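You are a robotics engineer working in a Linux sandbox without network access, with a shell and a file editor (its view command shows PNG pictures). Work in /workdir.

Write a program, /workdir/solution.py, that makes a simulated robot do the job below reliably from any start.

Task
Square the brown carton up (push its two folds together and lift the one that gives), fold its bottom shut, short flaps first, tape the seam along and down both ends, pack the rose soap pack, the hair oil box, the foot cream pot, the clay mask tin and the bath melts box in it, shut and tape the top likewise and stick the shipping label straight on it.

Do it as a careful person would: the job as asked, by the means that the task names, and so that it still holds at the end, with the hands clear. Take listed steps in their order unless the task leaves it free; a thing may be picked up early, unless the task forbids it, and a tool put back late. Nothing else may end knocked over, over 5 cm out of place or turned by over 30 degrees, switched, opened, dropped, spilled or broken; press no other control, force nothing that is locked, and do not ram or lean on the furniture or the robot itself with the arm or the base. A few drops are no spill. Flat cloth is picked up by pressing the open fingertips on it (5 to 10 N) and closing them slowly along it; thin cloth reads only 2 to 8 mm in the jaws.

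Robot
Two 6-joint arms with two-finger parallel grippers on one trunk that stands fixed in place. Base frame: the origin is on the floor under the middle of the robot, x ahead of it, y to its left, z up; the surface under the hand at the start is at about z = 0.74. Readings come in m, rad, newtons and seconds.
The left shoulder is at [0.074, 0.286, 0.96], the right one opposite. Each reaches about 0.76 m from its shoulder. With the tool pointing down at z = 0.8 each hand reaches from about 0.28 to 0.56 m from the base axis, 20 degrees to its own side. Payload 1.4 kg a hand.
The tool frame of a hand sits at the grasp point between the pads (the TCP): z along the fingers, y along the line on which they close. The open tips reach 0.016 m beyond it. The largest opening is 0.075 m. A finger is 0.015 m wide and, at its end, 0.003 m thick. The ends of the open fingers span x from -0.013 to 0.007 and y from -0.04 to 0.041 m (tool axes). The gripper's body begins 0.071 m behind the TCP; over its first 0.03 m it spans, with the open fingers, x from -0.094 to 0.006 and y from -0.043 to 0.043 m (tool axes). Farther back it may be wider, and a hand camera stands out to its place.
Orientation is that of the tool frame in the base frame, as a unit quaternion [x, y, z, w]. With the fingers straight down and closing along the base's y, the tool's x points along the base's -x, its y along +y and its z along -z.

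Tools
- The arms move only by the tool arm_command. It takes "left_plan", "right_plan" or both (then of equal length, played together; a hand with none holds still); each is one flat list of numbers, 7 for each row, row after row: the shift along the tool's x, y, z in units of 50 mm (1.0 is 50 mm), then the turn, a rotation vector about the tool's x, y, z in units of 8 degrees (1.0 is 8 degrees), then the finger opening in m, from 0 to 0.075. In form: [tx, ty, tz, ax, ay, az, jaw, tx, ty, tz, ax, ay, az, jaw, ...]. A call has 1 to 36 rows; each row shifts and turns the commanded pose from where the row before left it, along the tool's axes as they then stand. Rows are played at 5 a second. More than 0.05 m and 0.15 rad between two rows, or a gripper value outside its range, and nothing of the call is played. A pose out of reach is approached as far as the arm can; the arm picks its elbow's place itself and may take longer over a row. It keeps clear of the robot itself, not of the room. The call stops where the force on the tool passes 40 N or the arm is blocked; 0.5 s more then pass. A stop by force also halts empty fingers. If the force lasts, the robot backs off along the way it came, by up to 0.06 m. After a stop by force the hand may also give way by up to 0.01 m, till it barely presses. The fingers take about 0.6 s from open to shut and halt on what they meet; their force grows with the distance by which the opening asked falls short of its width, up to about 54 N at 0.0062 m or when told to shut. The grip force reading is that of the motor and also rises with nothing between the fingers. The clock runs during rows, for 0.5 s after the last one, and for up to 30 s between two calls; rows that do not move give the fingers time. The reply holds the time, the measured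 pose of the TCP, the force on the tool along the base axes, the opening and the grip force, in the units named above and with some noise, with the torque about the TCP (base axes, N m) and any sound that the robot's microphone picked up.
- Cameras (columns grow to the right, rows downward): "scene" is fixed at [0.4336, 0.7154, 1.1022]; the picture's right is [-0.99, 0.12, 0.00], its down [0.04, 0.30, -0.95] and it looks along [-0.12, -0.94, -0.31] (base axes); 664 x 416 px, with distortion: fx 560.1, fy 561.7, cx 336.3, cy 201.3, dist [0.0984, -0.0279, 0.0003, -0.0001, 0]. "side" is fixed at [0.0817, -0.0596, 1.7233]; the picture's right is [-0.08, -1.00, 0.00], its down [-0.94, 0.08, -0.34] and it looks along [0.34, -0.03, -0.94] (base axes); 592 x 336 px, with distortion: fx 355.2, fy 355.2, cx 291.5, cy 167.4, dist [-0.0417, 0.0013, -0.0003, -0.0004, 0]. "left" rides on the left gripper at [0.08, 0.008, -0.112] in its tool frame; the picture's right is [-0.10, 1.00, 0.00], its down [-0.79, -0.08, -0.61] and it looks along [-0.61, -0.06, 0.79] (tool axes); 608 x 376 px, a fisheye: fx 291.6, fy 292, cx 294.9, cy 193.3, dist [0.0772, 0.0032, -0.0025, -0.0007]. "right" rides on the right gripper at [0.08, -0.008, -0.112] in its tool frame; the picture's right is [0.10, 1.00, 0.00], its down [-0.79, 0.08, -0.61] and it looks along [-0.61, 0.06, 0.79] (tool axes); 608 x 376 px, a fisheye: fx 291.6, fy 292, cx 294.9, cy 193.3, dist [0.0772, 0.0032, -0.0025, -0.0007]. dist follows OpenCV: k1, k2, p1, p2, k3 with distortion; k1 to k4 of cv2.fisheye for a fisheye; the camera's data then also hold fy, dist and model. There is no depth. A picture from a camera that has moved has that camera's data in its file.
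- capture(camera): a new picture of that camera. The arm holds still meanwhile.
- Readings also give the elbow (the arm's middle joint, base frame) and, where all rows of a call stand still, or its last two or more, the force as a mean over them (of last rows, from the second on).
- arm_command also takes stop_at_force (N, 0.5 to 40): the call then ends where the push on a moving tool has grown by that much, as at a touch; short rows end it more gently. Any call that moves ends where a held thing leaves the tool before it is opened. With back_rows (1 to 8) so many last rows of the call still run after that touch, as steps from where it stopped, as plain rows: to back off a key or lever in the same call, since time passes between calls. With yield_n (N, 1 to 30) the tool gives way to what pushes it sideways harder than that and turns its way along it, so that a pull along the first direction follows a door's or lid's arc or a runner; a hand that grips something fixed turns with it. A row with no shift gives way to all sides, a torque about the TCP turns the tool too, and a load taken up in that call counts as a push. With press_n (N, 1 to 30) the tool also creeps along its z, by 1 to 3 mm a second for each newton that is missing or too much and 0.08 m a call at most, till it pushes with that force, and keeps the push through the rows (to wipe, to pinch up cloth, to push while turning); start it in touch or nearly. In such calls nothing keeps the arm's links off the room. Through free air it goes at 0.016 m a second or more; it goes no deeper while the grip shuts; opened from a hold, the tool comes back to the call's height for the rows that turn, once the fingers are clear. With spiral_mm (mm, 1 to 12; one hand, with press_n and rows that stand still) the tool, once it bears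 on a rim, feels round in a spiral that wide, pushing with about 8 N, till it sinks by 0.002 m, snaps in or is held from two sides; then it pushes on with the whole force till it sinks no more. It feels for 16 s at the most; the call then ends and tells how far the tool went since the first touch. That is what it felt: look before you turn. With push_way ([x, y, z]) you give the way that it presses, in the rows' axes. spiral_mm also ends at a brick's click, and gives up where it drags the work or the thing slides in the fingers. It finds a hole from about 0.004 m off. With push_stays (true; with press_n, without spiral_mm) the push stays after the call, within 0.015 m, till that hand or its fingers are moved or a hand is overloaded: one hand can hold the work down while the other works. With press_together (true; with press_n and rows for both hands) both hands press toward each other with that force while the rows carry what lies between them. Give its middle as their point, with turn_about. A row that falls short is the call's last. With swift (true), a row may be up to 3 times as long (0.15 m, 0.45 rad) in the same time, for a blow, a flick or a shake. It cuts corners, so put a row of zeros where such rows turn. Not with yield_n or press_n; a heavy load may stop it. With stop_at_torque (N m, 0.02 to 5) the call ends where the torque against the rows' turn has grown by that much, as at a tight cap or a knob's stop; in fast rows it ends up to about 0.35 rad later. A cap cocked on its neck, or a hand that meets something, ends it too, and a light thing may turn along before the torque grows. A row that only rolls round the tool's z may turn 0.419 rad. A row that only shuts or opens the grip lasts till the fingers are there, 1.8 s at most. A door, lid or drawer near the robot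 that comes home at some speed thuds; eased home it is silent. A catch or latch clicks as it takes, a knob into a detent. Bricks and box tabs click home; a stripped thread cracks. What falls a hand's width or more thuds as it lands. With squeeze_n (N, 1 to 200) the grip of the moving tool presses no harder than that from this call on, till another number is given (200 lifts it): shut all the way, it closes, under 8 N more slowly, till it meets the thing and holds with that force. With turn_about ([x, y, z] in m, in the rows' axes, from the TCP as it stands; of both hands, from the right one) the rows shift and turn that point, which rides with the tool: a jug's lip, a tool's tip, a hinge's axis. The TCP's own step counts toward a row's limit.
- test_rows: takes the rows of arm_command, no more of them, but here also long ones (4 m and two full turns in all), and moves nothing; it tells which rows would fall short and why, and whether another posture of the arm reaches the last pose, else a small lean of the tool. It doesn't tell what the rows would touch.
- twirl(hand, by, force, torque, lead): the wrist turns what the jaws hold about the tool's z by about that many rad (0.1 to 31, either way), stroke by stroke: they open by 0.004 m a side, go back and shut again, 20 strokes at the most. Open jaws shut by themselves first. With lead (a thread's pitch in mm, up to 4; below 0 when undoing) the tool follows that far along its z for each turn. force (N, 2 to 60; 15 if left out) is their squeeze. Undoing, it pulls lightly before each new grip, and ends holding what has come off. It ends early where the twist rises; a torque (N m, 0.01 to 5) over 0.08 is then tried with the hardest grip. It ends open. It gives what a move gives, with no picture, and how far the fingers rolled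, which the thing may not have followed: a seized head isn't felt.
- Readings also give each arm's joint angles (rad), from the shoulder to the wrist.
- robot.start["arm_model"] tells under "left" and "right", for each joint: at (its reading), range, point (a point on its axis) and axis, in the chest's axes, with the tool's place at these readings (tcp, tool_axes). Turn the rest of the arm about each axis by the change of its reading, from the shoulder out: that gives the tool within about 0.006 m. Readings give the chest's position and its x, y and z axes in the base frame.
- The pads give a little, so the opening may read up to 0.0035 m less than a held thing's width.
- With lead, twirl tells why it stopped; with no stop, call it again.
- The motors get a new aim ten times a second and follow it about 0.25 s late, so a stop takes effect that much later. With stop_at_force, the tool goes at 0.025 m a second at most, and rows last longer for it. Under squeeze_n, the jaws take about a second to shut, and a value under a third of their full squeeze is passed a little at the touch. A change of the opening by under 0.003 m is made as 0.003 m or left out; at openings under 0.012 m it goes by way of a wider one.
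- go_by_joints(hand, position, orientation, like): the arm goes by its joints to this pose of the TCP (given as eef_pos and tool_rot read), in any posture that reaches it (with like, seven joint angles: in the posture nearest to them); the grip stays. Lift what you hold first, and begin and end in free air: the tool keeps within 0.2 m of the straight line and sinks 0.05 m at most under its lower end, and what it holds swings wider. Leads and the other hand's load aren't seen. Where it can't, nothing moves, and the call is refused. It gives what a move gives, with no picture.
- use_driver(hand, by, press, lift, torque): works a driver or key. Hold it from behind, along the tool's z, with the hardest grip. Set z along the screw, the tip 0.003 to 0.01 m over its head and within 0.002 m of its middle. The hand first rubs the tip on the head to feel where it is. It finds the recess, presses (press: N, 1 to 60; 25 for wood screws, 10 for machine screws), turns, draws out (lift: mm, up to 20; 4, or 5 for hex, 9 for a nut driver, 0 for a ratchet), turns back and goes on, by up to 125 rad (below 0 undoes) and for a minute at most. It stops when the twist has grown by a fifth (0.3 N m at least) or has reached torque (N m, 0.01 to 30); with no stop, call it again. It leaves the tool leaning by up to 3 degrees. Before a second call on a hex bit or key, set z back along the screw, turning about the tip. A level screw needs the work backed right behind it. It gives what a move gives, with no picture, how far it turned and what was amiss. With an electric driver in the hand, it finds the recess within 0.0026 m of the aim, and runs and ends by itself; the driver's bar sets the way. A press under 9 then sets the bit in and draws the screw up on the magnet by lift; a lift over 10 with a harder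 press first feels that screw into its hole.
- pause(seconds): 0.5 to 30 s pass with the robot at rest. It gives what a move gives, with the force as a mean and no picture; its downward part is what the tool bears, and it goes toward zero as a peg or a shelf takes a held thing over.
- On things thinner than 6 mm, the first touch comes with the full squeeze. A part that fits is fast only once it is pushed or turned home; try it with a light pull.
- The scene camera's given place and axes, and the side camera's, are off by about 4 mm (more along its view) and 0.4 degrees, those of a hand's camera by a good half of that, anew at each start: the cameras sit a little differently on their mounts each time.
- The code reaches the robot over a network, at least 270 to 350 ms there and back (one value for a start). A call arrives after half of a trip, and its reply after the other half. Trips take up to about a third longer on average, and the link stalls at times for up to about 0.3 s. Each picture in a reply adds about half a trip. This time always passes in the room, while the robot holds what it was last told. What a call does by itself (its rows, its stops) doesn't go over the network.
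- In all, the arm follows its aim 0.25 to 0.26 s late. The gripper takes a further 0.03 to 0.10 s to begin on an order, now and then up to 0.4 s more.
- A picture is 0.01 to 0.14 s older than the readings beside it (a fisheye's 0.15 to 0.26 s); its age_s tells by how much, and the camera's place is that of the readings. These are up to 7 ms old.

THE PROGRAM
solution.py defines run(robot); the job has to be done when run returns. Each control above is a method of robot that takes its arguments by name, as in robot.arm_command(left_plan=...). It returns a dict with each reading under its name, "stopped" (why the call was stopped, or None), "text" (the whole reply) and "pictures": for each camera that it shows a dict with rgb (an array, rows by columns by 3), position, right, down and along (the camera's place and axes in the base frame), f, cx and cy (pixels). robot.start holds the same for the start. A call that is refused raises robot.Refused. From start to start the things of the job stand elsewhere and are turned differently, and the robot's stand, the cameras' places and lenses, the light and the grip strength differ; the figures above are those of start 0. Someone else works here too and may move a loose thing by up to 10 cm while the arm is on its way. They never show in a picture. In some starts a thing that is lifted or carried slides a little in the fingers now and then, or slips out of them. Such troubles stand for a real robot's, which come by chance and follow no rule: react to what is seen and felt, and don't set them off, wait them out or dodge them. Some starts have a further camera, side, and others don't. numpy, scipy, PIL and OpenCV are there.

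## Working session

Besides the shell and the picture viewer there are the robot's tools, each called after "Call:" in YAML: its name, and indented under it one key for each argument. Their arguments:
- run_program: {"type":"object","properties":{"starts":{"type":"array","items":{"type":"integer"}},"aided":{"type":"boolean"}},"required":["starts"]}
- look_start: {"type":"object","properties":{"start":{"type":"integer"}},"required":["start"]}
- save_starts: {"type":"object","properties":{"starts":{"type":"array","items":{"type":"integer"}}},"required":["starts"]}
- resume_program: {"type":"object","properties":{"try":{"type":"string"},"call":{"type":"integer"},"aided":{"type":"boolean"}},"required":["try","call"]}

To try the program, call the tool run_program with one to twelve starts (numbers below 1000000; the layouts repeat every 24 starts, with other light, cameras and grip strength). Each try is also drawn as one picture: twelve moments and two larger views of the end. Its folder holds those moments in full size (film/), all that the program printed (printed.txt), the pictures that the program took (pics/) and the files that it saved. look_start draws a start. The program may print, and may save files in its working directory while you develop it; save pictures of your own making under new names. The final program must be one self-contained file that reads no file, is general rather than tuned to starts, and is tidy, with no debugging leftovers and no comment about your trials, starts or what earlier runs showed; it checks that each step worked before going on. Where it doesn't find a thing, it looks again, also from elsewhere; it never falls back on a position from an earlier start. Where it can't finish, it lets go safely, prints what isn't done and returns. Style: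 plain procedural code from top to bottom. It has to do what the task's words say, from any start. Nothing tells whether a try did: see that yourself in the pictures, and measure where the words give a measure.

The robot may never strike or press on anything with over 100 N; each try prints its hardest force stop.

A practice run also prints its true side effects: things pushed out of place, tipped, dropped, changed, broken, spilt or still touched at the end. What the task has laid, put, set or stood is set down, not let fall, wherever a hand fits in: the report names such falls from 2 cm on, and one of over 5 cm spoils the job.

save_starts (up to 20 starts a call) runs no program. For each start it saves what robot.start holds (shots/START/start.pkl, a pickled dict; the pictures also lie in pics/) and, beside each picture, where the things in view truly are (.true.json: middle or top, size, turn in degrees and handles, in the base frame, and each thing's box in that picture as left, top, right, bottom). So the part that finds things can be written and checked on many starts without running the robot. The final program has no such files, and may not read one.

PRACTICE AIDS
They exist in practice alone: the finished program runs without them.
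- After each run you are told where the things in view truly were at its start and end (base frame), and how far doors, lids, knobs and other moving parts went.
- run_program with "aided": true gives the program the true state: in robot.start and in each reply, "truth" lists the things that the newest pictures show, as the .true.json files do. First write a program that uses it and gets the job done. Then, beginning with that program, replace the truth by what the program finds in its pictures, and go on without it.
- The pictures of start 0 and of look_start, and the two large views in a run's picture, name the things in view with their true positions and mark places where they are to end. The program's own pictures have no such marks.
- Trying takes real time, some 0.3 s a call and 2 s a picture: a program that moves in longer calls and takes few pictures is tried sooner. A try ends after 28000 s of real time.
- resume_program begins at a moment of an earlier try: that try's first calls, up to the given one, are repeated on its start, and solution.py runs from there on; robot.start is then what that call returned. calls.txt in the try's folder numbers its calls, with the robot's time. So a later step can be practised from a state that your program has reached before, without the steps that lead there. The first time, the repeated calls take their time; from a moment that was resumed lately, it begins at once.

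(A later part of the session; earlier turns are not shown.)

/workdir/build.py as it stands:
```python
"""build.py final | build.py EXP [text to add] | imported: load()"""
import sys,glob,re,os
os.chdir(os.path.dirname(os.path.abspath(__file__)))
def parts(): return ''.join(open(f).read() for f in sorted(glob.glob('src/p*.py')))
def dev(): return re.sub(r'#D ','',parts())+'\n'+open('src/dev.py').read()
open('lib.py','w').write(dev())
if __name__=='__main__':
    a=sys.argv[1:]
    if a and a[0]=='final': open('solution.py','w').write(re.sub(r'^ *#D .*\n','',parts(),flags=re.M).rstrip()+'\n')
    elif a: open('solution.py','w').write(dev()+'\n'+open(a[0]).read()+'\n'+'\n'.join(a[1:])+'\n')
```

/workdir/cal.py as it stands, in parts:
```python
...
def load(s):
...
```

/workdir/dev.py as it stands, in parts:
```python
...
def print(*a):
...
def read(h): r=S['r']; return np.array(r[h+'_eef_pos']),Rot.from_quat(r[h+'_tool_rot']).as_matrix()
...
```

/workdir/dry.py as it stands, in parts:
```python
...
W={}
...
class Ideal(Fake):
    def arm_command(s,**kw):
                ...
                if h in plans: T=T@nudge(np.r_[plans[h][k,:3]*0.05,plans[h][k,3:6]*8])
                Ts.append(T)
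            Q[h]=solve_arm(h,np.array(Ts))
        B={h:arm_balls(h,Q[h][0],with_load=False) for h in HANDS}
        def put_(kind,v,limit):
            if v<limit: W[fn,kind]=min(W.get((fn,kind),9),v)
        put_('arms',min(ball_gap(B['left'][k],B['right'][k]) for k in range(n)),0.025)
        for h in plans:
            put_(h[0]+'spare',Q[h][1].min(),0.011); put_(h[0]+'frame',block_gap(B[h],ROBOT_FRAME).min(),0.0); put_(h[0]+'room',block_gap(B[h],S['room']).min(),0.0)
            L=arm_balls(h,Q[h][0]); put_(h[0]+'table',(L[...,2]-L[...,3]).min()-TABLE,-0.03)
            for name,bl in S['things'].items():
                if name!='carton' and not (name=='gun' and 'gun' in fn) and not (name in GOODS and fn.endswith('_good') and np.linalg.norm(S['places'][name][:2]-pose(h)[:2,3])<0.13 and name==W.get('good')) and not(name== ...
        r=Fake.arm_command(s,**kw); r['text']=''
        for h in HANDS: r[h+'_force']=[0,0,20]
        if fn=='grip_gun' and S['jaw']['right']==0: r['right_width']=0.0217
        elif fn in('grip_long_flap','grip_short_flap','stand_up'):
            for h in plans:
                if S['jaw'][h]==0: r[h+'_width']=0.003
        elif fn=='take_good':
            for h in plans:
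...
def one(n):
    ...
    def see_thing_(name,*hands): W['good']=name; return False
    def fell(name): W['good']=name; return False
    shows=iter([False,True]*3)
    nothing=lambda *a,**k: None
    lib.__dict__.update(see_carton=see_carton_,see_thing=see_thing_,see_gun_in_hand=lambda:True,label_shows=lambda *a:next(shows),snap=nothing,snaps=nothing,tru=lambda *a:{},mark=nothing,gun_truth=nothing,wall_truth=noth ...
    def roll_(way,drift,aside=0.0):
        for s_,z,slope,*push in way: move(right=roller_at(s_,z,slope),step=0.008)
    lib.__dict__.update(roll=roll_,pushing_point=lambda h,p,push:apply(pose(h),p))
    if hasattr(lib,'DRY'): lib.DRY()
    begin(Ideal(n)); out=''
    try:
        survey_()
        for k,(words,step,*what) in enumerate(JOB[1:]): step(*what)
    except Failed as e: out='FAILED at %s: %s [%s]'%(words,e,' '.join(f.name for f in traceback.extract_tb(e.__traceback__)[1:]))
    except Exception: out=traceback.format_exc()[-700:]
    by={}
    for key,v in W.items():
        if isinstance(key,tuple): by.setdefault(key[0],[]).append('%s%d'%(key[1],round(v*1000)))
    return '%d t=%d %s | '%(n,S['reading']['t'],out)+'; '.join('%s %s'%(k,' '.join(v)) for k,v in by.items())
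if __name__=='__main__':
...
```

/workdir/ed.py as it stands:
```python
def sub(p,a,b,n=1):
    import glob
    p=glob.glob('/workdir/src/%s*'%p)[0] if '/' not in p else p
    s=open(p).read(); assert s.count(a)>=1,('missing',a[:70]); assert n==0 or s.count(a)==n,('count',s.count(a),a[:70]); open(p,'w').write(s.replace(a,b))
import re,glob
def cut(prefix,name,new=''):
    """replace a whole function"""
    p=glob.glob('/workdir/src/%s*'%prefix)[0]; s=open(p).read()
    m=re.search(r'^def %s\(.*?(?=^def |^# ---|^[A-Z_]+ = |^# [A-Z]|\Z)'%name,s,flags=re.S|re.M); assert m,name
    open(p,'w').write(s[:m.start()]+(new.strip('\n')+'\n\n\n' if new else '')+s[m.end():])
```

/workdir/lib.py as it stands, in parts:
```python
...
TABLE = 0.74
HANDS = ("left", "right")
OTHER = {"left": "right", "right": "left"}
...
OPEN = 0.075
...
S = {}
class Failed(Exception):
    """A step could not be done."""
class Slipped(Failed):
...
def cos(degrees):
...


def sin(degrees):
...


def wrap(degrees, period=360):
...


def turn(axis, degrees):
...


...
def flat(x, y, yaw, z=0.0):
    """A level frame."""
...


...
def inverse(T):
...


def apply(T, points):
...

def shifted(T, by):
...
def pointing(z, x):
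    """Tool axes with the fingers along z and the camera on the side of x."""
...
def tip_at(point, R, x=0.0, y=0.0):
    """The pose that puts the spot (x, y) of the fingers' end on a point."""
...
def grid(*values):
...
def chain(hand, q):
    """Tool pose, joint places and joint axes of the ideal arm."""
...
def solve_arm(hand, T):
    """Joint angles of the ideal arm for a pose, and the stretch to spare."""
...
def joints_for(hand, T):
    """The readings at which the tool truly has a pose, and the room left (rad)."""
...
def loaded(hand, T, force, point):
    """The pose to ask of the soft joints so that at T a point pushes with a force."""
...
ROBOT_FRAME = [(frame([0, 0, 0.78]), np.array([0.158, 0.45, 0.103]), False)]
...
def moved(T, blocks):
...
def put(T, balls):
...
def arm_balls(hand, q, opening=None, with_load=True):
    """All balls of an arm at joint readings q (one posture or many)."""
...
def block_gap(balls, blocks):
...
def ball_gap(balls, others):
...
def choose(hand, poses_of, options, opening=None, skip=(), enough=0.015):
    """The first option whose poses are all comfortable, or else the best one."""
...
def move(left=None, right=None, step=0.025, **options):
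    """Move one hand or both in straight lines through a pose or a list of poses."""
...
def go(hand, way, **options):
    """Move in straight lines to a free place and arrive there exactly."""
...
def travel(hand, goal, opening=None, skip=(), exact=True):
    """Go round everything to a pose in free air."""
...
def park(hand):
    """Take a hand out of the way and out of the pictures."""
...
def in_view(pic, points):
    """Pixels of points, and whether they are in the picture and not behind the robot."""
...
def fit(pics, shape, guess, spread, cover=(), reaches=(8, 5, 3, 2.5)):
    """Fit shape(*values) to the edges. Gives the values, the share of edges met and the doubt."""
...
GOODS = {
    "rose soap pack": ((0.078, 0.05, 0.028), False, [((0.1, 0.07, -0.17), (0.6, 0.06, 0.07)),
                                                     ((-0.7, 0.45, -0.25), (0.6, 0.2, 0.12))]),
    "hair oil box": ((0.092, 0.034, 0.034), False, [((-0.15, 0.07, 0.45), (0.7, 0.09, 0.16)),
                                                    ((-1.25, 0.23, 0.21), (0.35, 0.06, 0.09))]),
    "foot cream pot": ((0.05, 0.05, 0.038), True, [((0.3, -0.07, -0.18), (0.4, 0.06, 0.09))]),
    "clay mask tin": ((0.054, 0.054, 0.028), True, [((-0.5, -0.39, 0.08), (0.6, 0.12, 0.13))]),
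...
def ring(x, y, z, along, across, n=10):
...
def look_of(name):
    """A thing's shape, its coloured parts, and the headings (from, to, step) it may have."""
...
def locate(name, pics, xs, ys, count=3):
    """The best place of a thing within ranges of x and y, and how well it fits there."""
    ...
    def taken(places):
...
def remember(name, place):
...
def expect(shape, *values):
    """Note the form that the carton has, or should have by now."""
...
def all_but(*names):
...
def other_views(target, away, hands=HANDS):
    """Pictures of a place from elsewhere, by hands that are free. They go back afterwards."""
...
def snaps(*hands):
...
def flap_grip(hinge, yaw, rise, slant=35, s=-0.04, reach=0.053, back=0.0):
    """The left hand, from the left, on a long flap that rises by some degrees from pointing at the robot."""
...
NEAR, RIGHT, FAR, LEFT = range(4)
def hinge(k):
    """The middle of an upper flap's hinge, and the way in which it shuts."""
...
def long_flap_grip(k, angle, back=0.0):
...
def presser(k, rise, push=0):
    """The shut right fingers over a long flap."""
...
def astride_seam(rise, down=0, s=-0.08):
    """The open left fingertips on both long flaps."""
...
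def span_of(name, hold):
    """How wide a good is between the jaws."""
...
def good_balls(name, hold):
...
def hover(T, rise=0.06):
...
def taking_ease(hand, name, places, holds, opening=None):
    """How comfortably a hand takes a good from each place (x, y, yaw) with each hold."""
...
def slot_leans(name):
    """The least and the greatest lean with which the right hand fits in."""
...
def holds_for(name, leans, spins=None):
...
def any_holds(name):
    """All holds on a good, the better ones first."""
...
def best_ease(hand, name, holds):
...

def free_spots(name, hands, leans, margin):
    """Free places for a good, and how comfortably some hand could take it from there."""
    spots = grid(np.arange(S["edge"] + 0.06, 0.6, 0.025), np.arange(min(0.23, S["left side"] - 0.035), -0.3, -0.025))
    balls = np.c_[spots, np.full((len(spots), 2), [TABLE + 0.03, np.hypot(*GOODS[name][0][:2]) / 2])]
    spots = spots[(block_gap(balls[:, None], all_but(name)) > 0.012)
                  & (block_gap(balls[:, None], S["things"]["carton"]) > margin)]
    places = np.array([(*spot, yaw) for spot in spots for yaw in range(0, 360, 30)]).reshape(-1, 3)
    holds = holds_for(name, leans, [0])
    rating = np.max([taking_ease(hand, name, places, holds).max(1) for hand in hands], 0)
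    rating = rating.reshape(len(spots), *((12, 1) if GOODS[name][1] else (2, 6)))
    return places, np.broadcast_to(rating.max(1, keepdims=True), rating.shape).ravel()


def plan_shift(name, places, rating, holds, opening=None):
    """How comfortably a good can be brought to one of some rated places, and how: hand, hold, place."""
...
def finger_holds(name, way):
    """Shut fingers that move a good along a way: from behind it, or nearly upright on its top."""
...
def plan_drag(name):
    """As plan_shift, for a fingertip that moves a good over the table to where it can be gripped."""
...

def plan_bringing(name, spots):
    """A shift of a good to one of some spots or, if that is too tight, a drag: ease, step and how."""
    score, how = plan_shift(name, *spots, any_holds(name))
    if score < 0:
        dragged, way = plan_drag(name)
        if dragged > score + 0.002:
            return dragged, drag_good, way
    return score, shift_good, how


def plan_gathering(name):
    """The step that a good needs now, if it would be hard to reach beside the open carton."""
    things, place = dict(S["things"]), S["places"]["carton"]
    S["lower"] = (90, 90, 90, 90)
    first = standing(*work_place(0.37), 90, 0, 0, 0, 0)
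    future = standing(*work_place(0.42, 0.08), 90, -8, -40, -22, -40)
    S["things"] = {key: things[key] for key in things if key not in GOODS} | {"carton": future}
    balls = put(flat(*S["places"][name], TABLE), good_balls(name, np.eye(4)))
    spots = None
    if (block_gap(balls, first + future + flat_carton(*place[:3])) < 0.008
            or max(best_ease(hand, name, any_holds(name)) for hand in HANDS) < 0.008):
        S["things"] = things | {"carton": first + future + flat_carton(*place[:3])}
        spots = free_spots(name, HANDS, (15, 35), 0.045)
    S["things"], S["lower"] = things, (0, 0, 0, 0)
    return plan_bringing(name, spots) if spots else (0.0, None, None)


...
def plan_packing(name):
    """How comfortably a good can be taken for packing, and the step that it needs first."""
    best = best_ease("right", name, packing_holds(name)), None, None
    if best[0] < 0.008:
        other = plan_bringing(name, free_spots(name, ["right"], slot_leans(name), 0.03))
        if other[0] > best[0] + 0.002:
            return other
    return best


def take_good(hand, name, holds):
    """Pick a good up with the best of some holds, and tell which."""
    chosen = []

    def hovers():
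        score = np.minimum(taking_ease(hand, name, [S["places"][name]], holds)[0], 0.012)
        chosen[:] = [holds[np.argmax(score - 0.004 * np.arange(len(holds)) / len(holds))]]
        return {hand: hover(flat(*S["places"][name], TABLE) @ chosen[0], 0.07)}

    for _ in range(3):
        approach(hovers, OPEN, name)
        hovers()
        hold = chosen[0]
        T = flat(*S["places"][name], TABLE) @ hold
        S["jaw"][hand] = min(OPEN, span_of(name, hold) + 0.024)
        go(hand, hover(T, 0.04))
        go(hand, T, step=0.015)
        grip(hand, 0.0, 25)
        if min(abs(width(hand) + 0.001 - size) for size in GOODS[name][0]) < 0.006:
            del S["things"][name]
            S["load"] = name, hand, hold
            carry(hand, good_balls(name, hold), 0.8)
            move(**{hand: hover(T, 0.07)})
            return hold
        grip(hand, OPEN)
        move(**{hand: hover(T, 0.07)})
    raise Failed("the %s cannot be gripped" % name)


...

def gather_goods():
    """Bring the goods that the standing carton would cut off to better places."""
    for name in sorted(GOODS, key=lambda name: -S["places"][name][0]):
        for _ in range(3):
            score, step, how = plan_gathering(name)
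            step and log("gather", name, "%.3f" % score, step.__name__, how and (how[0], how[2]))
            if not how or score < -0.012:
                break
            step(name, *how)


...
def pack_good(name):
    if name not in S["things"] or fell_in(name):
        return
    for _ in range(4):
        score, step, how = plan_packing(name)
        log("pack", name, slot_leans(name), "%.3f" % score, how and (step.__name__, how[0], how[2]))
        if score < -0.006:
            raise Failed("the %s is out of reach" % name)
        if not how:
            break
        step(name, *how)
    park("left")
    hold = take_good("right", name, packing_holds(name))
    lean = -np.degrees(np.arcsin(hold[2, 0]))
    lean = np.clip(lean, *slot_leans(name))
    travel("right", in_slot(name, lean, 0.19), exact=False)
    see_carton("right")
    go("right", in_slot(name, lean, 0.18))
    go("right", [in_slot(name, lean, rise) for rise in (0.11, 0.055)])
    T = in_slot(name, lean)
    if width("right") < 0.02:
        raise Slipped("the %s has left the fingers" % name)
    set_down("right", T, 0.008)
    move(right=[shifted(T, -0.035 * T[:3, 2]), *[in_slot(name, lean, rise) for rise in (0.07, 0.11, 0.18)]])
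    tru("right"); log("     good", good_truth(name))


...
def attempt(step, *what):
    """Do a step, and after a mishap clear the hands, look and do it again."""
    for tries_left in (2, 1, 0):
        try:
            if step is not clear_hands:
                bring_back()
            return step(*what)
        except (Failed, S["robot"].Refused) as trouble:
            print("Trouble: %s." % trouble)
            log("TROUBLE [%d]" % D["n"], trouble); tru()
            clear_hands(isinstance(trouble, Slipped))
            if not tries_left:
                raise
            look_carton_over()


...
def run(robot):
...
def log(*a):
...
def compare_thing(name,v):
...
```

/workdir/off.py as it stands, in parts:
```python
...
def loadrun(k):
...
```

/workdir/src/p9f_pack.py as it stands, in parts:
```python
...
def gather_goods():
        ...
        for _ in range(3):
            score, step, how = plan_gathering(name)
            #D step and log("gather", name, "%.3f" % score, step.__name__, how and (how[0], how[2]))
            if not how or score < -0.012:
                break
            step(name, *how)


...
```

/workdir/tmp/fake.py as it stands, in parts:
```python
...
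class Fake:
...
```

```bash
cd /workdir; cat > e1.py <<'E'
from ed import sub,cut
cut('p8_','see_thing','''def sight_of(name, pics, attempt):
    """Where pictures show a thing: in its old place by its edges, or else by its colours too."""
    x, y, yaw = before = S["places"][name]
    is_round = name in GOODS and GOODS[name][1]
    place, share, _ = fit(pics, look_of(name)[0], before, (0.015, 0.015, 0.01 if is_round else 15),
                          all_but(name), (12, 8, 5, 3, 2.5))
    #D log("   seen", name, place, "edges %.2f" % share, compare_thing(name, place))
    if share > (0.48 if is_round else 0.62):
        return place
    for span, count, needed in ((0.021, 1, 0.5), (0.14 + 0.07 * attempt, 3 + attempt, 0.36)):
        place, quality = locate(name, pics, (x - span, x + span), (y - span, y + span), count)
        #D log("   seen", name, place, "%.2f" % quality, compare_thing(name, place))
        if quality > needed:
            if name in GOODS:
                place[2] = yaw + wrap(place[2] - yaw, 180) * (not is_round)
            return place
    return None


def see_thing(name, *hands):
    """Find a thing on the table anew. Tells whether it has moved."""
    before = S["places"][name]
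    pics = snaps(*hands)
    for attempt in range(4):
        if attempt:
            aside = 0.06 * (attempt - 1) * turn(Z, 150 * attempt)[0]
            pics += other_views(np.r_[before[:2], TABLE] + aside, 0.24)
        place = sight_of(name, pics, attempt)
        if place is not None:
            remember(name, place)
            distance = np.linalg.norm((place - before)[:2])
            if name == "gun" and distance > 0.025 and "gun's own place" in S:
                S["gun's own place"] = S["gun's own place"] + place - before
            return distance > 0.015
    raise Failed("the %s is not seen" % name)
''')
sub('p6_','''        quality = min(colour, 0.4) * 2.5 * share * (0.5 if name in GOODS and taken(place) else 1)
''','''        odd = taken(place) if name in GOODS else not first - 8 < place[2] < last
        quality = min(colour, 0.4) * 2.5 * share * (0.5 if odd else 1)
''')
E
python3 e1.py; python3 build.py; cat > o1.py <<'E'
from off import *
pics,n=loadrun('109_start37')
for p in [p for p in pics if 628<p['n']<=650]:
    pts=np.vstack([ring(.532,-.292,TABLE+0.038,r,r,8) for r in (0.01,0.02)]); px,s=in_view(p,pts)
    if s.all(): print(p['tag'],np.median(p['tone'][px]-S['white'][p['name']],0), np.median(p['tone'][in_view(p,ring(.532,-.292,TABLE,.055,.055))[0]]-S['white'][p['name']],0))
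S['places']['foot cream pot']=np.array([.533,-.294,0]); print(sight_of('foot cream pot',[p for p in pics if 628<p['n']<=634],0))
def st(run,k):
    s=pickle.load(open('runs/%s/mark_%s.pkl'%(run,k),'rb'))[0]; r=S['robot']; S.clear(); S.update(s); S['robot']=r; S['shape']=globals().get(S['shape'])
st('109_start28',0); name='bath melts box'; print(S['places'],S['edge'])
H=np.array(any_holds(name))
for hand in HANDS:
    e=taking_ease(hand,name,[S['places'][name]],H)[0]
    for k in np.argsort(-e)[:4]:
        T=flat(*S['places'][name],TABLE)@H[k]; P=np.array([T,hover(T)]); q,room=joints_for(hand,P); B=arm_balls(hand,q,0.07)
        print(hand,round(e[k],4),'lean',np.degrees(np.arccos(-T[2,2])).round(),'head',np.degrees(np.arctan2(T[1,2],T[0,2])).round(),room.round(3),np.degrees(q[0]).round(),{n[:5]:round(1000*float(block_gap(B,b).min())) for n,b in S['things'].items()})
E
python3 o1.py
```

```text
630 scene [-0.354 -0.07  -0.076] [-0.701 -0.02   0.059]
631 side [-0.5   -0.041 -0.057] [-0.65   0.102  0.107]
632 right [-0.545  0.105  0.134] [-0.607  0.093  0.111]
634 left [-0.361 -0.08  -0.087] [-0.771  0.004  0.039]
637 right [-0.387  0.107  0.104] [-0.56   0.119  0.142]
640 left [-0.279 -0.076 -0.077] [-0.778 -0.009  0.007]
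643 right [-0.599  0.116  0.109] [-0.549  0.114  0.117]
646 left [-1.253  0.111  0.106] [-0.49   0.112  0.092]
649 right [-0.238  0.09   0.096] [-0.294  0.092  0.092]
   seen foot cream pot [ 0.532 -0.297 -0.   ] edges 0.63 
[ 0.532 -0.297 -0.   ]
{'carton': array([  0.424,  -0.256, -90.043]), 'card': array([ 0.674, -0.317, -0.038]), 'gun': array([ 0.605, -0.651, 10.582]), 'label': array([0.54 , 0.017, 0.19 ]), 'rose soap pack': array([  0.322,   0.072, 160.979]), 'hair oil box': array([ 0.45 ,  0.061, 95.952]), 'foot cream pot': array([ 0.307, -0.034,  0.   ]), 'clay mask tin': array([ 0.439, -0.099,  0.   ]), 'bath melts box': array([  0.675,  -0.049, 201.72 ])} 0.24400000000000013
left -0.0232 lean 54.0 head -2.0 [-0.116 -0.031] [ 34.  91.  14.  28. 114.  20.] {'carto': 86, 'card': 34, 'gun': 465, 'label': -27, 'rose ': 142, 'hair ': 40, 'foot ': 145, 'clay ': 36, 'bath ': -4}
left -0.0251 lean 54.0 head -56.0 [-0.126 -0.042] [ 23.  91.  14.  28.  61. -21.] {'carto': 124, 'card': 67, 'gun': 511, 'label': -30, 'rose ': 156, 'hair ': 87, 'foot ': 206, 'clay ': 137, 'bath ': -3}
left -0.0428 lean 54.0 head -2.0 [-0.214 -0.127] [ 34.  91.  14.  28. 113.  20.] {'carto': 91, 'card': 36, 'gun': 470, 'label': -27, 'rose ': 142, 'hair ': 38, 'foot ': 149, 'clay ': 42, 'bath ': -9}
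left -0.0446 lean 54.0 head -56.0 [-0.223 -0.137] [ 23.  91.  14.  28.  62. -21.] {'carto': 118, 'card': 65, 'gun': 504, 'label': -28, 'rose ': 154, 'hair ': 84, 'foot ': 203, 'clay ': 132, 'bath ': -7}
right -0.0105 lean 54.0 head 46.0 [0.477 0.557] [ 17.  65.  66.  -4.  68. -16.] {'carto': 5, 'card': 5, 'gun': 360, 'label': -11, 'rose ': 251, 'hair ': 136, 'foot ': 235, 'clay ': 89, 'bath ': -4}
right -0.011 lean 54.0 head 46.0 [0.376 0.458] [ 17.  68.  61.  -1.  68. -15.] {'carto': 10, 'card': 4, 'gun': 369, 'label': -11, 'rose ': 256, 'hair ': 139, 'foot ': 233, 'clay ': 92, 'bath ': -3}
right -0.0112 lean 47.0 head 46.0 [0.176 0.229] [ 18.  73.  48.  14.  71. -17.] {'carto': 19, 'card': 2, 'gun': 372, 'label': -11, 'rose ': 257, 'hair ': 139, 'foot ': 232, 'clay ': 93, 'bath ': -3}
right -0.0117 lean 40.0 head 46.0 [-0.058 -0.041] [ 19.  87.  14.  40.  74. -19.] {'carto': 36, 'card': 3, 'gun': 372, 'label': -11, 'rose ': 257, 'hair ': 141, 'foot ': 196, 'clay ': 97, 'bath ': -3}
```

```bash
cd /workdir; cat >> off.py <<'E'
def st(run,k):
    s=pickle.load(open('runs/%s/mark_%s.pkl'%(run,k),'rb'))[0]; S.clear(); S.update(s); S['robot']=Fake(int(run.split('start')[1])%24); S['shape']=globals().get(S['shape'])
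def why(hand,P,opening):
    q,room=joints_for(hand,np.array(P)); B=arm_balls(hand,q,opening); T=P[0]
    return 'lean %d head %d room %s q %s %s'%(np.degrees(np.arccos(-T[2,2])),np.degrees(np.arctan2(T[1,2],T[0,2])),room.round(2),np.degrees(q[0]).round(),{n[:5]:g for n,b in S['things'].items() for g in [round(1000*float(block_gap(B,b).min()))] if g<25})
E
cat > o1.py <<'E'
from off import *
st('109_start28',0); name='bath melts box'; here=S['places'][name]
for a in (-180,-157,-135,-112,-90):
    way=turn(Z,a)[:,0]; ways=np.outer([0.035,0.06,0.09,0.12],way)
    passing = flat(*(here + np.linspace(0.4, 1, 4)[:, None, None] * ways).T, TABLE)
    print(a,'free',block_gap(put(passing, good_balls(name, np.eye(4))), all_but(name)).min(1),'rating',taking_ease('right',name,here+ways,any_holds(name)).max(1))
    H=np.array(finger_holds(name,way)); e=taking_ease('right',name,[here,*(here+ways)],H,0.0)
    for k in np.argsort(-np.minimum(e[0],e[2]))[:2]:
        T=flat(*here,TABLE)@H[k]; print('    ',e[:,k],T[:3,3],why('right',[T,hover(T)],0.0))
E
python3 o1.py
```

```text
-180 free [-0.012 -0.02  -0.02  -0.02 ] rating [-0.012 -0.015 -0.015 -0.001]
     [-0.019 -0.005 -0.009 -0.009 -0.01 ] [ 0.74  -0.049  0.771] lean 58 head 21 room [-0.1   0.04] q [20. 92. 14. 14. 90.  2.] {'card': 8, 'label': 22, 'bath ': 0}
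     [-0.02  -0.009 -0.009 -0.011 -0.012] [ 0.719 -0.049  0.774] lean 45 head 1 room [-0.1  -0.03] q [ 21.  90.  14.  31. 104.  76.] {'card': 4, 'label': -9, 'bath ': -7}
-157 free [0.002 0.002 0.002 0.002] rating [-0.001  0.002  0.008  0.015]
     [-0.016 -0.009 -0.008 -0.     0.   ] [ 0.729 -0.026  0.771] lean 58 head 21 room [-0.08  0.06] q [23. 92. 14. 14. 92.  3.] {'label': 13, 'bath ': 0}
     [-0.016 -0.005  0.002  0.009  0.012] [ 0.699 -0.034  0.769] lean 68 head 61 room [0.36 0.52] q [ 17.  76.  60. -18.  49. -78.] {'card': -14, 'label': -16, 'bath ': -16}
-135 free [0.013 0.013 0.015 0.018] rating [0.002 0.012 0.029 0.029]
     [-0.008 -0.01  -0.008  0.    -0.006] [ 0.717 -0.008  0.771] lean 58 head 21 room [-0.04  0.1 ] q [25. 89. 22. 10. 93.  4.] {'label': -3, 'bath ': 0}
     [-0.012 -0.014  0.001  0.012  0.009] [ 0.722 -0.003  0.769] lean 68 head 41 room [-0.06  0.15] q [17. 98. 14. -0. 68. 52.] {'card': -20, 'label': -33, 'bath ': -12}
-112 free [ 0.009 -0.    -0.001  0.001] rating [0.003 0.013 0.029 0.029]
     [-0.009 -0.     0.    -0.007 -0.009] [ 0.693 -0.006  0.771] lean 58 head 41 room [0.1  0.23] q [22. 79. 42.  1. 74. -8.] {'label': -9, 'bath ': -6}
     [-0.01  -0.01   0.    -0.006 -0.008] [ 0.692 -0.009  0.771] lean 58 head 21 room [0.19 0.33] q [26. 75. 49. -4. 94.  4.] {'label': -10, 'bath ': -5}
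-90 free [ 0.002 -0.02  -0.02  -0.02 ] rating [0.003 0.007 0.01  0.004]
     [-0.007 -0.001  0.017  0.001 -0.001] [ 0.673 -0.016  0.774] lean 45 head 21 room [-0.02  0.03] q [26. 82. 26. 25. 93.  5.] {'label': -7, 'bath ': -2}
     [-0.008  0.     0.     0.    -0.   ] [ 0.675 -0.005  0.771] lean 58 head 61 room [0.   0.08] q [ 19.  84.  30.  15.  55. -24.] {'label': -8, 'bath ': -3}
```

```bash
cd /workdir; cat > e1.py <<'E'
from ed import sub,cut
cut('p9f','free_spots','''def free_spots(name, hands, leans):
    """Free places for a good, and how comfortably some hand could take it from there."""
    (length, across, _), is_round, _ = GOODS[name]
    spots = grid(np.arange(S["edge"] + 0.05, 0.6, 0.022), np.arange(min(0.23, S["left side"] - 0.03), -0.3, -0.022))
    radius = np.hypot(length, 0 if is_round else across) / 2
    balls = np.c_[spots, np.full((len(spots), 2), [TABLE + 0.03, radius])][:, None]
    margin = block_gap(balls, S["things"]["carton"])
    free = (block_gap(balls, all_but(name)) > 0.012) & (margin > 0.015)
    places = np.array([(*spot, yaw) for spot in spots[free] for yaw in range(0, 360, 30)]).reshape(-1, 3)
    holds = holds_for(name, leans, [0])
    rating = np.max([taking_ease(hand, name, places, holds).max(1) for hand in hands], 0)
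    rating = np.minimum(rating, 0.35 * margin[free].repeat(12)).reshape(-1, *((12, 1) if is_round else (2, 6)))
    return places, np.broadcast_to(rating.max(1, keepdims=True), rating.shape).ravel()
''')
cut('p9f','plan_bringing','''def plan_bringing(name, spots):
    """A shift of a good to one of some spots, or what makes room to grip it: ease, step and how."""
    score, how = plan_shift(name, *spots, any_holds(name))
    if score >= 0 or max(best_ease(hand, name, any_holds(name)) for hand in HANDS) > 0.005:
        return score, shift_good, how
    dragged, way = plan_drag(name)
    beside = apply(inverse(flat(*S["places"]["label"])), S["places"][name] * [1, 1, 0])
    if max(score, dragged) < 0 and np.hypot(*beside[:2]) < 0.17 and "feeder pushed" not in S:
        return 0.0, push_feeder, [-np.sign(beside[1])]
    return (dragged, drag_good, way) if dragged > score + 0.002 else (score, shift_good, how)
''')
sub('p9f','free_spots(name, HANDS, (15, 35), 0.045)','free_spots(name, HANDS, (15, 35))')
sub('p9f','free_spots(name, ["right"], slot_leans(name), 0.03)','free_spots(name, ["right"], slot_leans(name))')
sub('p9f','''        chosen[:] = [holds[np.argmax(score - 0.004 * np.arange(len(holds)) / len(holds))]]
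''','''        if score.max() < needed:
            raise Failed("the %s has been moved to a tight place" % name)
        chosen[:] = [holds[np.argmax(score - 0.004 * np.arange(len(holds)) / len(holds))]]
''')
sub('p9f','''    chosen = []

    def hovers():''','''    chosen, needed = [], min(0.001, best_ease(hand, name, holds) - 0.005)

    def hovers():''')
sub('p9f','''        S["jaw"][hand] = min(OPEN, span_of(name, hold) + 0.024)
        go(hand, hover(T, 0.04))
''','''        travel(hand, hover(T, 0.045), min(OPEN, span_of(name, hold) + 0.024))
''')
sub('p9f','''def gather_goods():''','''def push_feeder(_, side):
    """Push the label feeder a little to its left (1) or right (-1), for room beside it."""
    def pushing(swing, lean, roll):
        T = flat(*S["places"]["label"], TABLE)
        way = T[:3, :3] @ turn(Z, side * swing)[:, 0]
        R = pointing(sin(lean) * way - cos(lean) * Z, -way) @ turn(Z, roll)
        return [tip_at(apply(T, [0.03, -side * away, up]), R) for away, up in ((0.095, 0.11), (0.085, 0.05))]

    S["feeder pushed"] = True
    hand = "right" if side > 0 else "left"
    park(OTHER[hand])
    how, room = choose(hand, pushing, grid([60, 90, 30], [45, 35, 60], [0, 40, -40]), 0.0, enough=0.008)
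    if room > 0:
        above, beside = pushing(*how)
        travel(hand, above, 0.0)
        go(hand, beside)
        way = side * flat(*S["places"]["label"])[:3, 1]
        move(**{hand: loaded(hand, shifted(beside, 0.046 * way), 2 * way, beside[:3, 3])}, step=0.006)
        move(**{hand: [beside, above]})
        remember("label", S["places"]["label"] + 0.028 * way)
        see_thing("label", hand)


def gather_goods():''')
sub('p9f','''            #D step and log("gather", name, "%.3f" % score, step.__name__, how and (how[0], how[2]))
            if not how or score < -0.012:
                break
            step(name, *how)
''','''            #D step and log("gather", name, "%.3f" % score, step.__name__, how and (how[0], how[-1]))
            if not how or score < -0.005:
                break
            step(name, *how)
            if step is shift_good:
                break
''')
sub('p9f','how and (step.__name__, how[0], how[2]))','how and (step.__name__, how[0], how[-1]))')
sub('p9z','for tries_left in (2, 1, 0):','for tries_left in (3, 2, 1, 0):')
sub('p6_','''    "foot cream pot": ((0.05, 0.05, 0.038), True, [((0.3, -0.07, -0.18), (0.4, 0.06, 0.09))]),''','''    "foot cream pot": ((0.05, 0.05, 0.038), True, [((0.3, -0.07, -0.18), (0.4, 0.06, 0.09)),
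                                                   ((-0.4, -0.07, -0.1), (0.2, 0.03, 0.04))]),''')
E
python3 e1.py; python3 build.py; python3 - <<'E'
s=open('/workdir/dry.py').read()
s=s.replace("    if hasattr(lib,'DRY')","""    def log_(*a):
        if a[0] in('gather','pack') and a[-1]: W.setdefault('log',[]).append('%s:%s %s %s'%(a[0][0],a[1].split()[1],a[2] if a[0]=='gather' else a[3],(a[3] if a[0]=='gather' else a[4][0])[:2]+'-'+str(a[-1][-2] if a[0]=='pack' else a[-1][0])[0]))
    lib.log=log_
    if hasattr(lib,'DRY')""").replace("'%d t=%d %s | '%(n,S['reading']['t'],out)","'%d t=%d %s %s | '%(n,S['reading']['t'],out,', '.join(W.get('log',[])))").replace("if v<limit: W[fn,kind]","if v<limit and fn not in('fold_short_flaps','crease_short_flaps','lay_label'): W[fn,kind]").replace("'spare',Q[h][1].min(),0.011)","'spare',Q[h][1].min(),0.007)").replace("'label' in fn)","('label' in fn or 'feeder' in fn))")
open('/workdir/dry.py','w').write(s)
E
time OMP_NUM_THREADS=1 python3 dry.py 4 13 17 23 2 15 22 19
```

```text
4 t=1058  g:melts 0.000 pu-1, g:oil 0.017 dr-l, p:oil 0.017 sh-l, p:mask 0.007 sh-l, p:melts 0.008 sh-r | take_good l:label1; fold_far_flap lframe-10; press_down lframe-10; grip_long_flap lframe-27; fold_long_flaps lframe-27; hold_seam lframe-6
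13 t=1086  g:melts 0.007 sh-r, g:cream 0.008 sh-r, p:soap 0.002 dr-l, p:soap -0.001 sh-l, p:oil 0.014 sh-l, p:mask 0.008 sh-l | stand_up lframe-2; hold_lid l:label-15; lay_tape l:label-6
17 t=1023  g:melts 0.013 sh-r, g:mask 0.014 sh-r, p:soap 0.018 sh-l, p:cream 0.009 sh-l | lean_over l:soap-2; stand_up lframe-3; grip_long_flap lframe-9; hold_lid lspare2; lay_tape lspare4
23 t=1116  g:melts 0.013 sh-r, p:soap 0.017 sh-l, p:oil 0.008 sh-l, p:cream 0.008 sh-l, p:mask 0.014 dr-l, p:mask 0.016 sh-l | crack_open l:mask-7; lean_over l:mask-4; stand_up lspare0
2 t=1066  g:cream 0.018 sh-r, g:soap 0.017 dr-l, p:oil 0.017 sh-l, p:mask 0.017 sh-r, p:melts 0.014 dr-r, p:melts 0.011 sh-r | crack_open l:oil1; stand_up arms24 lframe-1; drag_good rspare4
15 t=956  g:melts 0.018 sh-l, g:cream 0.014 dr-l, p:soap 0.004 sh-l | drag_good lframe-5; lean_over l:label2; stand_up lframe-2
22 t=1058  g:melts 0.008 sh-r, g:mask 0.012 sh-r, g:oil 0.014 dr-l, p:soap 0.018 sh-l, p:oil 0.013 sh-l | take_good l:label-3; shift_gun rspare6; let_gun_go rspare6
19 t=1065  g:melts 0.018 sh-r, g:mask 0.018 sh-r, p:oil 0.014 sh-l, p:cream 0.008 sh-l | 
real	1m45.176s
user	3m26.208s
sys	0m0.988s
```

```bash
cd /workdir; cat > o1.py <<'E'
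from off import *
st('109_start26',11); S['things']={}
def fr(hand,P,op):
    q,room=joints_for(hand,np.array(P)); return np.minimum(block_gap(arm_balls(hand,q,op,False),ROBOT_FRAME),block_gap(put(chain(hand,q)[0], np.array([[0.085, 0, -0.119, 0.025]])),ROBOT_FRAME)), solve_arm(hand,np.array(P))[1], room
for yaw in (-66,-58,-50):
  print('yaw',yaw)
  for y in (-0.12,-0.16,-0.2,-0.24):
    row=[]
    for x in (0.33,0.35,0.37,0.39,0.41,0.44,0.47):
        expect(standing,x,y,yaw,90,0,0,0,0)
        P=[long_flap_grip(NEAR,-18,0.07),long_flap_grip(NEAR,-18),long_flap_grip(NEAR,62,0.06),long_flap_grip(FAR,62,0.06),long_flap_grip(FAR,-8),astride_seam(0.07,s=-0.1),astride_seam(0)]
        g,sp,room=fr('left',P,0.04)
        row.append('%4d(%d) %3d'%(1000*g.min(),g.argmin(),100*room.min()))
    print(y,' | '.join(row))
E
python3 o1.py; for d in runs/109_*; do echo $d $(python3 -c "
import pickle,glob
for k in (3,7):
    print(pickle.load(open('$d/mark_%d.pkl'%k,'rb'))[0]['work place'].round(2))
") $(grep -c "robot's body" $d/log.txt); done
```

```text
yaw -66
-0.12  -27(1)  11 |   -9(0)  12 |   -7(0)  13 |    5(0)  15 |   17(3)  18 |   27(3)  23 |   31(1)  28
-0.16  -27(1)  23 |   -8(0)  24 |   -6(0)  25 |    5(0)  26 |   18(3)  28 |   29(3)  32 |   31(1)  36
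-0.2  -27(1)  35 |   -8(0)  35 |   -6(0)  35 |    5(0)  36 |   20(3)  38 |   31(0)  41 |   31(0)  44
-0.24  -27(1)  46 |   -7(0)  46 |   -5(0)  46 |    5(0)  47 |   21(3)  48 |   31(0)  51 |   31(0)  51
yaw -58
-0.12  -40(1)  27 |  -31(1)  25 |  -11(1)  24 |   -8(0)  24 |   -1(0)  25 |   20(3)  28 |   31(3)  31
-0.16  -40(1)  35 |  -31(1)  37 |  -11(1)  36 |   -8(0)  36 |    0(0)  36 |   22(0)  38 |   31(0)  41
-0.2  -39(1)  38 |  -31(1)  43 |  -11(1)  47 |   -7(0)  47 |    0(0)  47 |   22(0)  48 |   31(0)  51
-0.24  -38(1)  43 |  -31(1)  48 |  -11(1)  52 |   -6(0)  57 |    0(0)  58 |   22(0)  59 |   31(0)  61
yaw -50
-0.12  -40(2)  16 |  -40(1)  22 |  -31(1)  28 |  -11(1)  35 |   -7(0)  39 |    1(0)  39 |   25(0)  40
-0.16  -40(2)  21 |  -39(1)  26 |  -31(1)  31 |  -11(1)  36 |   -7(0)  42 |    1(0)  50 |   25(0)  51
-0.2  -40(2)  27 |  -38(1)  31 |  -31(1)  36 |  -11(1)  41 |   -6(0)  45 |    1(0)  53 |   25(0)  61
-0.24  -40(2)  35 |  -38(1)  38 |  -31(1)  42 |  -11(1)  46 |   -5(0)  51 |    1(0)  58 |   25(0)  65
runs/109_start23 [ 0.47 -0.22 -54. ] [ 0.48 -0.24 -54. ] 0
runs/109_start25 [ 0.44 -0.22 -58. ] [ 0.45 -0.21 -54. ] 0
runs/109_start26 [ 0.42 -0.22 -58. ] [ 0.45 -0.24 -58. ] 0
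runs/109_start28 [ 0.37 -0.19 -58. ] [ 0.39 -0.24 -54. ] 1
runs/109_start29 [ 0.4 -0.21 -58. ] [ 0.43 -0.24 -58. ] 0
runs/109_start35 [ 0.37 -0.17 -58. ] [ 0.42 -0.2 -58. ] 0
runs/109_start37 [ 0.37 -0.17 -58. ] [ 0.37 -0.18 -58. ] 5
runs/109_start41 [ 0.36 -0.21 -58. ] [ 0.37 -0.24 -58. ] 8
```

```bash
cd /workdir; cat > o1.py <<'E'
from off import *
st('109_start26',11); S['things']={}
def fr(hand,P,op):
    q,room=joints_for(hand,np.array(P)); B=arm_balls(hand,q,op,False); return np.minimum(block_gap(B,ROBOT_FRAME),block_gap(put(chain(hand,q)[0], np.array([[0.085, 0, -0.119, 0.025]])),ROBOT_FRAME)), B, room
for x,y,yaw in ((.33,-.24,-58),(.35,-.2,-58),(.37,-.17,-58),(.37,-.24,-58),(.39,-.24,-54),(.42,-.2,-58),(.48,-.24,-54)):
    row=[]
    for slant in (30,38,46,54):
        expect(standing,x,y,yaw,90,0,0,0,0)
        P=[flap_grip(hinge(NEAR)[0],yaw,90+a,slant,-0.095,0.047,b) for a,b in ((-18,.07),(-18,0),(20,0),(62,0),(62,.06))]
        g,B,room=fr('left',P,0.04)
        R=arm_balls('right',joints_for('right',np.array([presser(FAR,0),presser(FAR,0.075),presser(NEAR,0.075),presser(NEAR,0.02)]))[0],0.0,False).reshape(-1,4)
        row.append('%4d(%d) %3d(%d) %3d'%(1000*g.min(),g.argmin(),100*room.min(),room.argmin(),1000*ball_gap(B,R).min()))
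    print(x,y,yaw,' | '.join(row))
E
python3 o1.py; grep -h "robot's body" runs/109_start{28,37,41}/log.txt | cut -c1-150 | head -14
```

```text
0.33 -0.24 -58  -38(1)  43(4)  34 |  -18(2)  69(4)  28 |    1(1)  63(4)  12 |    3(1)  53(4)  -6
0.35 -0.2 -58  -31(1)  43(4)  65 |  -19(1)  65(4)  51 |    1(1)  54(4)  37 |   16(1)  46(4)  24
0.37 -0.17 -58  -11(1)  47(4)  65 |  -14(1)  56(4)  51 |    2(1)  47(4)  37 |   21(1)  40(4)  24
0.37 -0.24 -58  -11(1)  52(4)  56 |  -14(1)  69(4)  40 |    2(1)  57(4)  20 |   21(1)  48(4)   1
0.39 -0.24 -54   -6(0)  51(4)  47 |   -6(1)  76(4)  26 |    5(1)  63(4)  10 |   22(1)  35(1) -17
0.42 -0.2 -58    5(0)  62(4)  65 |   26(0)  56(4)  51 |   31(0)  46(4)  37 |   31(0)  40(4)  24
0.48 -0.24 -54   31(0)  74(4)  50 |   31(0)  64(4)  28 |   31(0)  44(1)  10 |   31(0)  10(1) -20
   [538] left hand out of reach, approached as far as the arm can: row 9 (row 9: the arm would meet the robot's body; short by 0.008 m and 0.017 rad)
   [49] left hand out of reach, approached as far as the arm can: row 8 (row 8: the arm would meet the robot's body; short by 0.017 m and 0.052 rad)
   [51] left hand out of reach, approached as far as the arm can: row 1 (row 1: the arm would meet the robot's body; short by 0.011 m and 0.035 rad)
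   [52] left hand out of reach, approached as far as the arm can: row 1 (row 1: the arm would meet the robot's body; short by 0.034 m and 0.105 rad)
   [55] left hand out of reach, approached as far as the arm can: row 1 (row 1: the arm would meet the robot's body; short by 0.005 m and 0.017 rad)
   [56] left hand out of reach, approached as far as the arm can: row 1 (row 1: the arm would meet the robot's body; short by 0.031 m and 0.07 rad)
   [49] left hand out of reach, approached as far as the arm can: row 8 (row 8: the arm would meet the robot's body; short by 0.006 m and 0.017 rad)
   [51] left hand out of reach, approached as far as the arm can: row 1 (row 1: the arm would meet the robot's body; short by 0.031 m and 0.087 rad)
   [53] left hand out of reach, approached as far as the arm can: row 2 (row 2: the arm would meet the robot's body; short by 0.023 m and 0.07 rad)
   [56] left hand out of reach, approached as far as the arm can: row 1 (row 1: the arm would meet the robot's body; short by 0.005 m and 0.017 rad)
   [58] left hand out of reach, approached as far as the arm can: row 1 (row 1: the arm would meet the robot's body; short by 0.037 m and 0.087 rad)
   [440] left hand out of reach, approached as far as the arm can: row 2 (row 2: the arm would meet the robot's body; short by 0.007 m and 0.0 rad)
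   [443] left hand out of reach, approached as far as the arm can: row 1 (row 1: the arm would meet the robot's body; short by 0.018 m and 0.017 rad)
   [447] left hand out of reach, approached as far as the arm can: row 3 (row 3: the arm would meet the robot's body; short by 0.004 m and 0.0 rad)
```

```bash
cd /workdir; cat > o1.py <<'E'
from off import *
for run,lo,hi in (('109_start41',48,59),('109_start41',438,452),('109_start28',537,539)):
    st(run,0); M=pickle.load(open('runs/%s/moves.pkl'%run,'rb')); L=[l for l in open('runs/%s/log.txt'%run) if "robot's body" in l]; bad=[int(l.split('[')[1].split(']')[0]) for l in L]
    for n,h,p,trim,q,w,_ in M:
        if lo<=n<=hi and n in bad:
            T,pl=chain(h,q); B=arm_balls(h,q,0.075,False); k=np.argmin([block_gap(b[None],ROBOT_FRAME) for b in B]); print(n,h,T[:3,3],'goal',chain(h,p[-1])[0][:3,3],'z',T[:3,2].round(1),'cam',apply(T,[.085,0,-.119]),'wrist',pl[4],'gap %d'%(1000*block_gap(B,ROBOT_FRAME)),k)
E
python3 o1.py; grep -B3 -A12 "\[440\]" runs/109_start41/log.txt | cut -c1-130; cat src/p9e_turn.py
```

```text
travel right 2 corners 9 rows
travel left 3 corners 16 rows
   seen [  0.364  -0.207 -52.901  90.115  84.384  85.183  87.847  84.845] 0.78 err -2 0 yaw 0.1 sh 89
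   [440] left hand out of reach, approached as far as the arm can: row 2 (row 2: the arm would meet the robot's body; short by 0.0
   [443] left hand out of reach, approached as far as the arm can: row 1 (row 1: the arm would meet the robot's body; short by 0.0
   [447] left hand out of reach, approached as far as the arm can: row 3 (row 3: the arm would meet the robot's body; short by 0.0
   UNREACHABLE right [-13.  37.  75.  86.  45. -44.] -0.00
[453] down t=912 | l 304 -92 836 F 0 2 1 w50.2 | r 443 -292 849 F -3 -1 1 w0.0
     true [0.376, -0.194, 0.895] -53.0 tilt 180 sh 89
   seen [  0.376  -0.195 -52.625  90.55 ] 0.66 err 0 -1 yaw 0.4 sh 89
== 6 at call 459 t=914 turn the carton over
travel right 2 corners 10 rows
choose left gripping [40. 28.] ease 0.005
travel left 4 corners 22 rows
   seen [  0.376  -0.197 -52.577  90.885] 0.67 err 0 -3 yaw 0.4 sh 89
[469] pinch t=936 | l 285 -217 938 F -2 -3 6 w2.6 | r 236 -419 1030 F 0 -1 -1 w0.0
# ------------------------------------------------------- turning the carton over

def on_end_wall(hand, angle, gap=0.0, rise=0.0, push=0):
    """Fingertips on an end wall of the carton that has tipped away by an angle."""
    u = axes()[0]
    depth = (HALF_HEIGHT + FLAP) * cos(angle) + (HALF_WIDTH + BOARD + 0.02) * sin(angle)
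    point = at(-SIDE[hand] * (HALF_LENGTH + BOARD + gap), angle / 90 * 0.04 - 0.02, depth + rise)
    if hand == "left":
        return touch(hand, point, turn(u, 38 - angle) @ from_left(55), (-0.008, 0), push * u)
    return reaching(hand, point, leaning(36, 25), push=-push * u)


def tip_over():
    """Hold the carton between its end walls and lay it on its far wall."""
    def both(*steps, **options):
        return move(*[[on_end_wall(hand, *step) for step in steps] for hand in HANDS], **options)

    if S["shape"] is lying:
        return
    approach(lambda: {hand: on_end_wall(hand, 0, 0.035, 0.04) for hand in HANDS}, 0.0)
    S["jaw"]["left"] = 0.05
    both((0, 0.025), (0, 0.008))
    settle(*HANDS)
    both((0, 0, 0, 3), (0, 0, 0, 11), step=0.005)
    both(*[(angle, 0, 0.022, 11) for angle in range(0, 46, 15)], step=0.012)
    both(*[(angle, 0, 0.022, 11) for angle in range(60, 91, 15)], step=0.012)
    both((90, 0, -0.003, 11), (90, 0, -0.003, 2), step=0.005)
    #D show("down"); tru()
    both((90, 0.03), (90, 0.045, 0.07))
    S["lower"] = (90, 90, 90, 90)
    expect(lying, *at(0, 0.02, 0)[:2], S["places"]["carton"][2], 90)
    see_carton(*HANDS)

Traceback (most recent call last):
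  File "/workdir/o1.py", line 6, in <module>
    T,pl=chain(h,q); B=arm_balls(h,q,0.075,False); k=np.argmin([block_gap(b[None],ROBOT_FRAME) for b in B]); print(n,h,T[:3,3],'goal',chain(h,p[-1])[0][:3,3],'z',T[:3,2].round(1),'cam',apply(T,[.085,0,-.119]),'wrist',pl[4],'gap %d'%(1000*block_gap(B,ROBOT_FRAME)),k)
    ^^^^
ValueError: too many values to unpack (expected 2)
```

```bash
cd /workdir; sed -i 's/T,pl=chain(h,q);/T,pl=true_chain(h,q);/' o1.py; python3 o1.py; grep -n "^def \|^[A-Z_]* =" src/p1_base.py | cut -c1-140 | tail -32
```

```text
49 left [0.233 0.24  0.954] goal [0.188 0.175 0.928] z [ 0.4 -0.2 -0.9] cam [0.116 0.301 1.018] wrist [0.192 0.251 1.121] gap 30 82
51 left [0.234 0.24  0.954] goal [0.188 0.175 0.928] z [ 0.4 -0.2 -0.9] cam [0.116 0.3   1.017] wrist [0.192 0.251 1.12 ] gap 30 82
53 left [0.224 0.228 0.963] goal [0.188 0.175 0.928] z [ 0.4 -0.2 -0.9] cam [0.11  0.296 1.025] wrist [0.183 0.243 1.129] gap 30 82
56 left [0.214 0.219 0.968] goal [0.188 0.175 0.928] z [ 0.4 -0.3 -0.9] cam [0.104 0.293 1.029] wrist [0.174 0.238 1.134] gap 30 82
58 left [0.215 0.218 0.968] goal [0.188 0.175 0.928] z [ 0.4 -0.3 -0.9] cam [0.105 0.292 1.028] wrist [0.174 0.238 1.134] gap 30 82
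440 left [ 0.252 -0.098  0.87 ] goal [ 0.254 -0.124  0.877] z [ 0.8 -0.4 -0.5] cam [0.165 0.019 0.87 ] wrist [ 0.122 -0.058  0.975] gap -14 81
440 right [ 0.427 -0.334  0.874] goal [ 0.416 -0.323  0.872] z [ 0.   0.7 -0.7] cam [ 0.351 -0.445  0.931] wrist [ 0.464 -0.435  1.009] gap 26 82
443 left [ 0.255 -0.103  0.869] goal [ 0.254 -0.124  0.877] z [ 0.8 -0.4 -0.5] cam [0.167 0.014 0.868] wrist [ 0.124 -0.063  0.973] gap -12 81
443 right [ 0.416 -0.323  0.87 ] goal [ 0.416 -0.323  0.872] z [ 0.   0.7 -0.7] cam [ 0.342 -0.435  0.928] wrist [ 0.455 -0.423  1.005] gap 26 82
447 left [ 0.258 -0.108  0.87 ] goal [ 0.261 -0.15   0.894] z [ 0.8 -0.4 -0.5] cam [0.17  0.009 0.868] wrist [ 0.128 -0.067  0.974] gap -9 81
447 right [ 0.412 -0.319  0.873] goal [ 0.385 -0.295  0.887] z [-0.   0.7 -0.7] cam [ 0.338 -0.431  0.931] wrist [ 0.452 -0.418  1.007] gap 26 82
538 left [0.22  0.171 0.943] goal [0.219 0.167 0.93 ] z [ 0.4 -0.3 -0.8] cam [0.116 0.259 0.997] wrist [0.179 0.205 1.106] gap 33 82
36:def unit(v):
41:def cos(degrees):
45:def sin(degrees):
49:def wrap(degrees, period=360):
53:def turn(axis, degrees):
59:def frame(p=(0, 0, 0), R=np.eye(3)):
66:def flat(x, y, yaw, z=0.0):
71:def heading(T):
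75:def nudge(six):
80:def inverse(T):
84:def apply(T, points):
89:def shifted(T, by):
93:def turned(T, point, axis, degrees):
97:def apart(A, B):
103:def blend(A, B, t):
109:def pointing(z, x):
116:def tip_at(point, R, x=0.0, y=0.0):
121:def grid(*values):
127:LINKS = np.array([[0, 0, 0], [0.02, 0, 0], [0, 0, 0.264], [0.245, 0, 0.06],
129:LOWEST = np.array([-2.583, -1.536, 0.035, -1.536, 0.035, -2.059])
130:HIGHEST = np.array([3.019, 2.059, 3.054, 1.536, 3.107, 2.059])
131:STIFFNESS = np.array([250, 280, 200, 16, 14.5, 8])
132:FLANGE = frame([0.1663, 0, -0.044], turn(Y, 90))
135:def arm_base(hand):
139:def chain(hand, q):
154:def solve_arm(hand, T):
179:def joint_error(hand, q, fault):
193:def footing(hand, fault):
201:def true_chain(hand, q, fault=None):
210:def joints_for(hand, T):
219:def giving(hand, q, force, point):
225:def loaded(hand, T, force, point):
```

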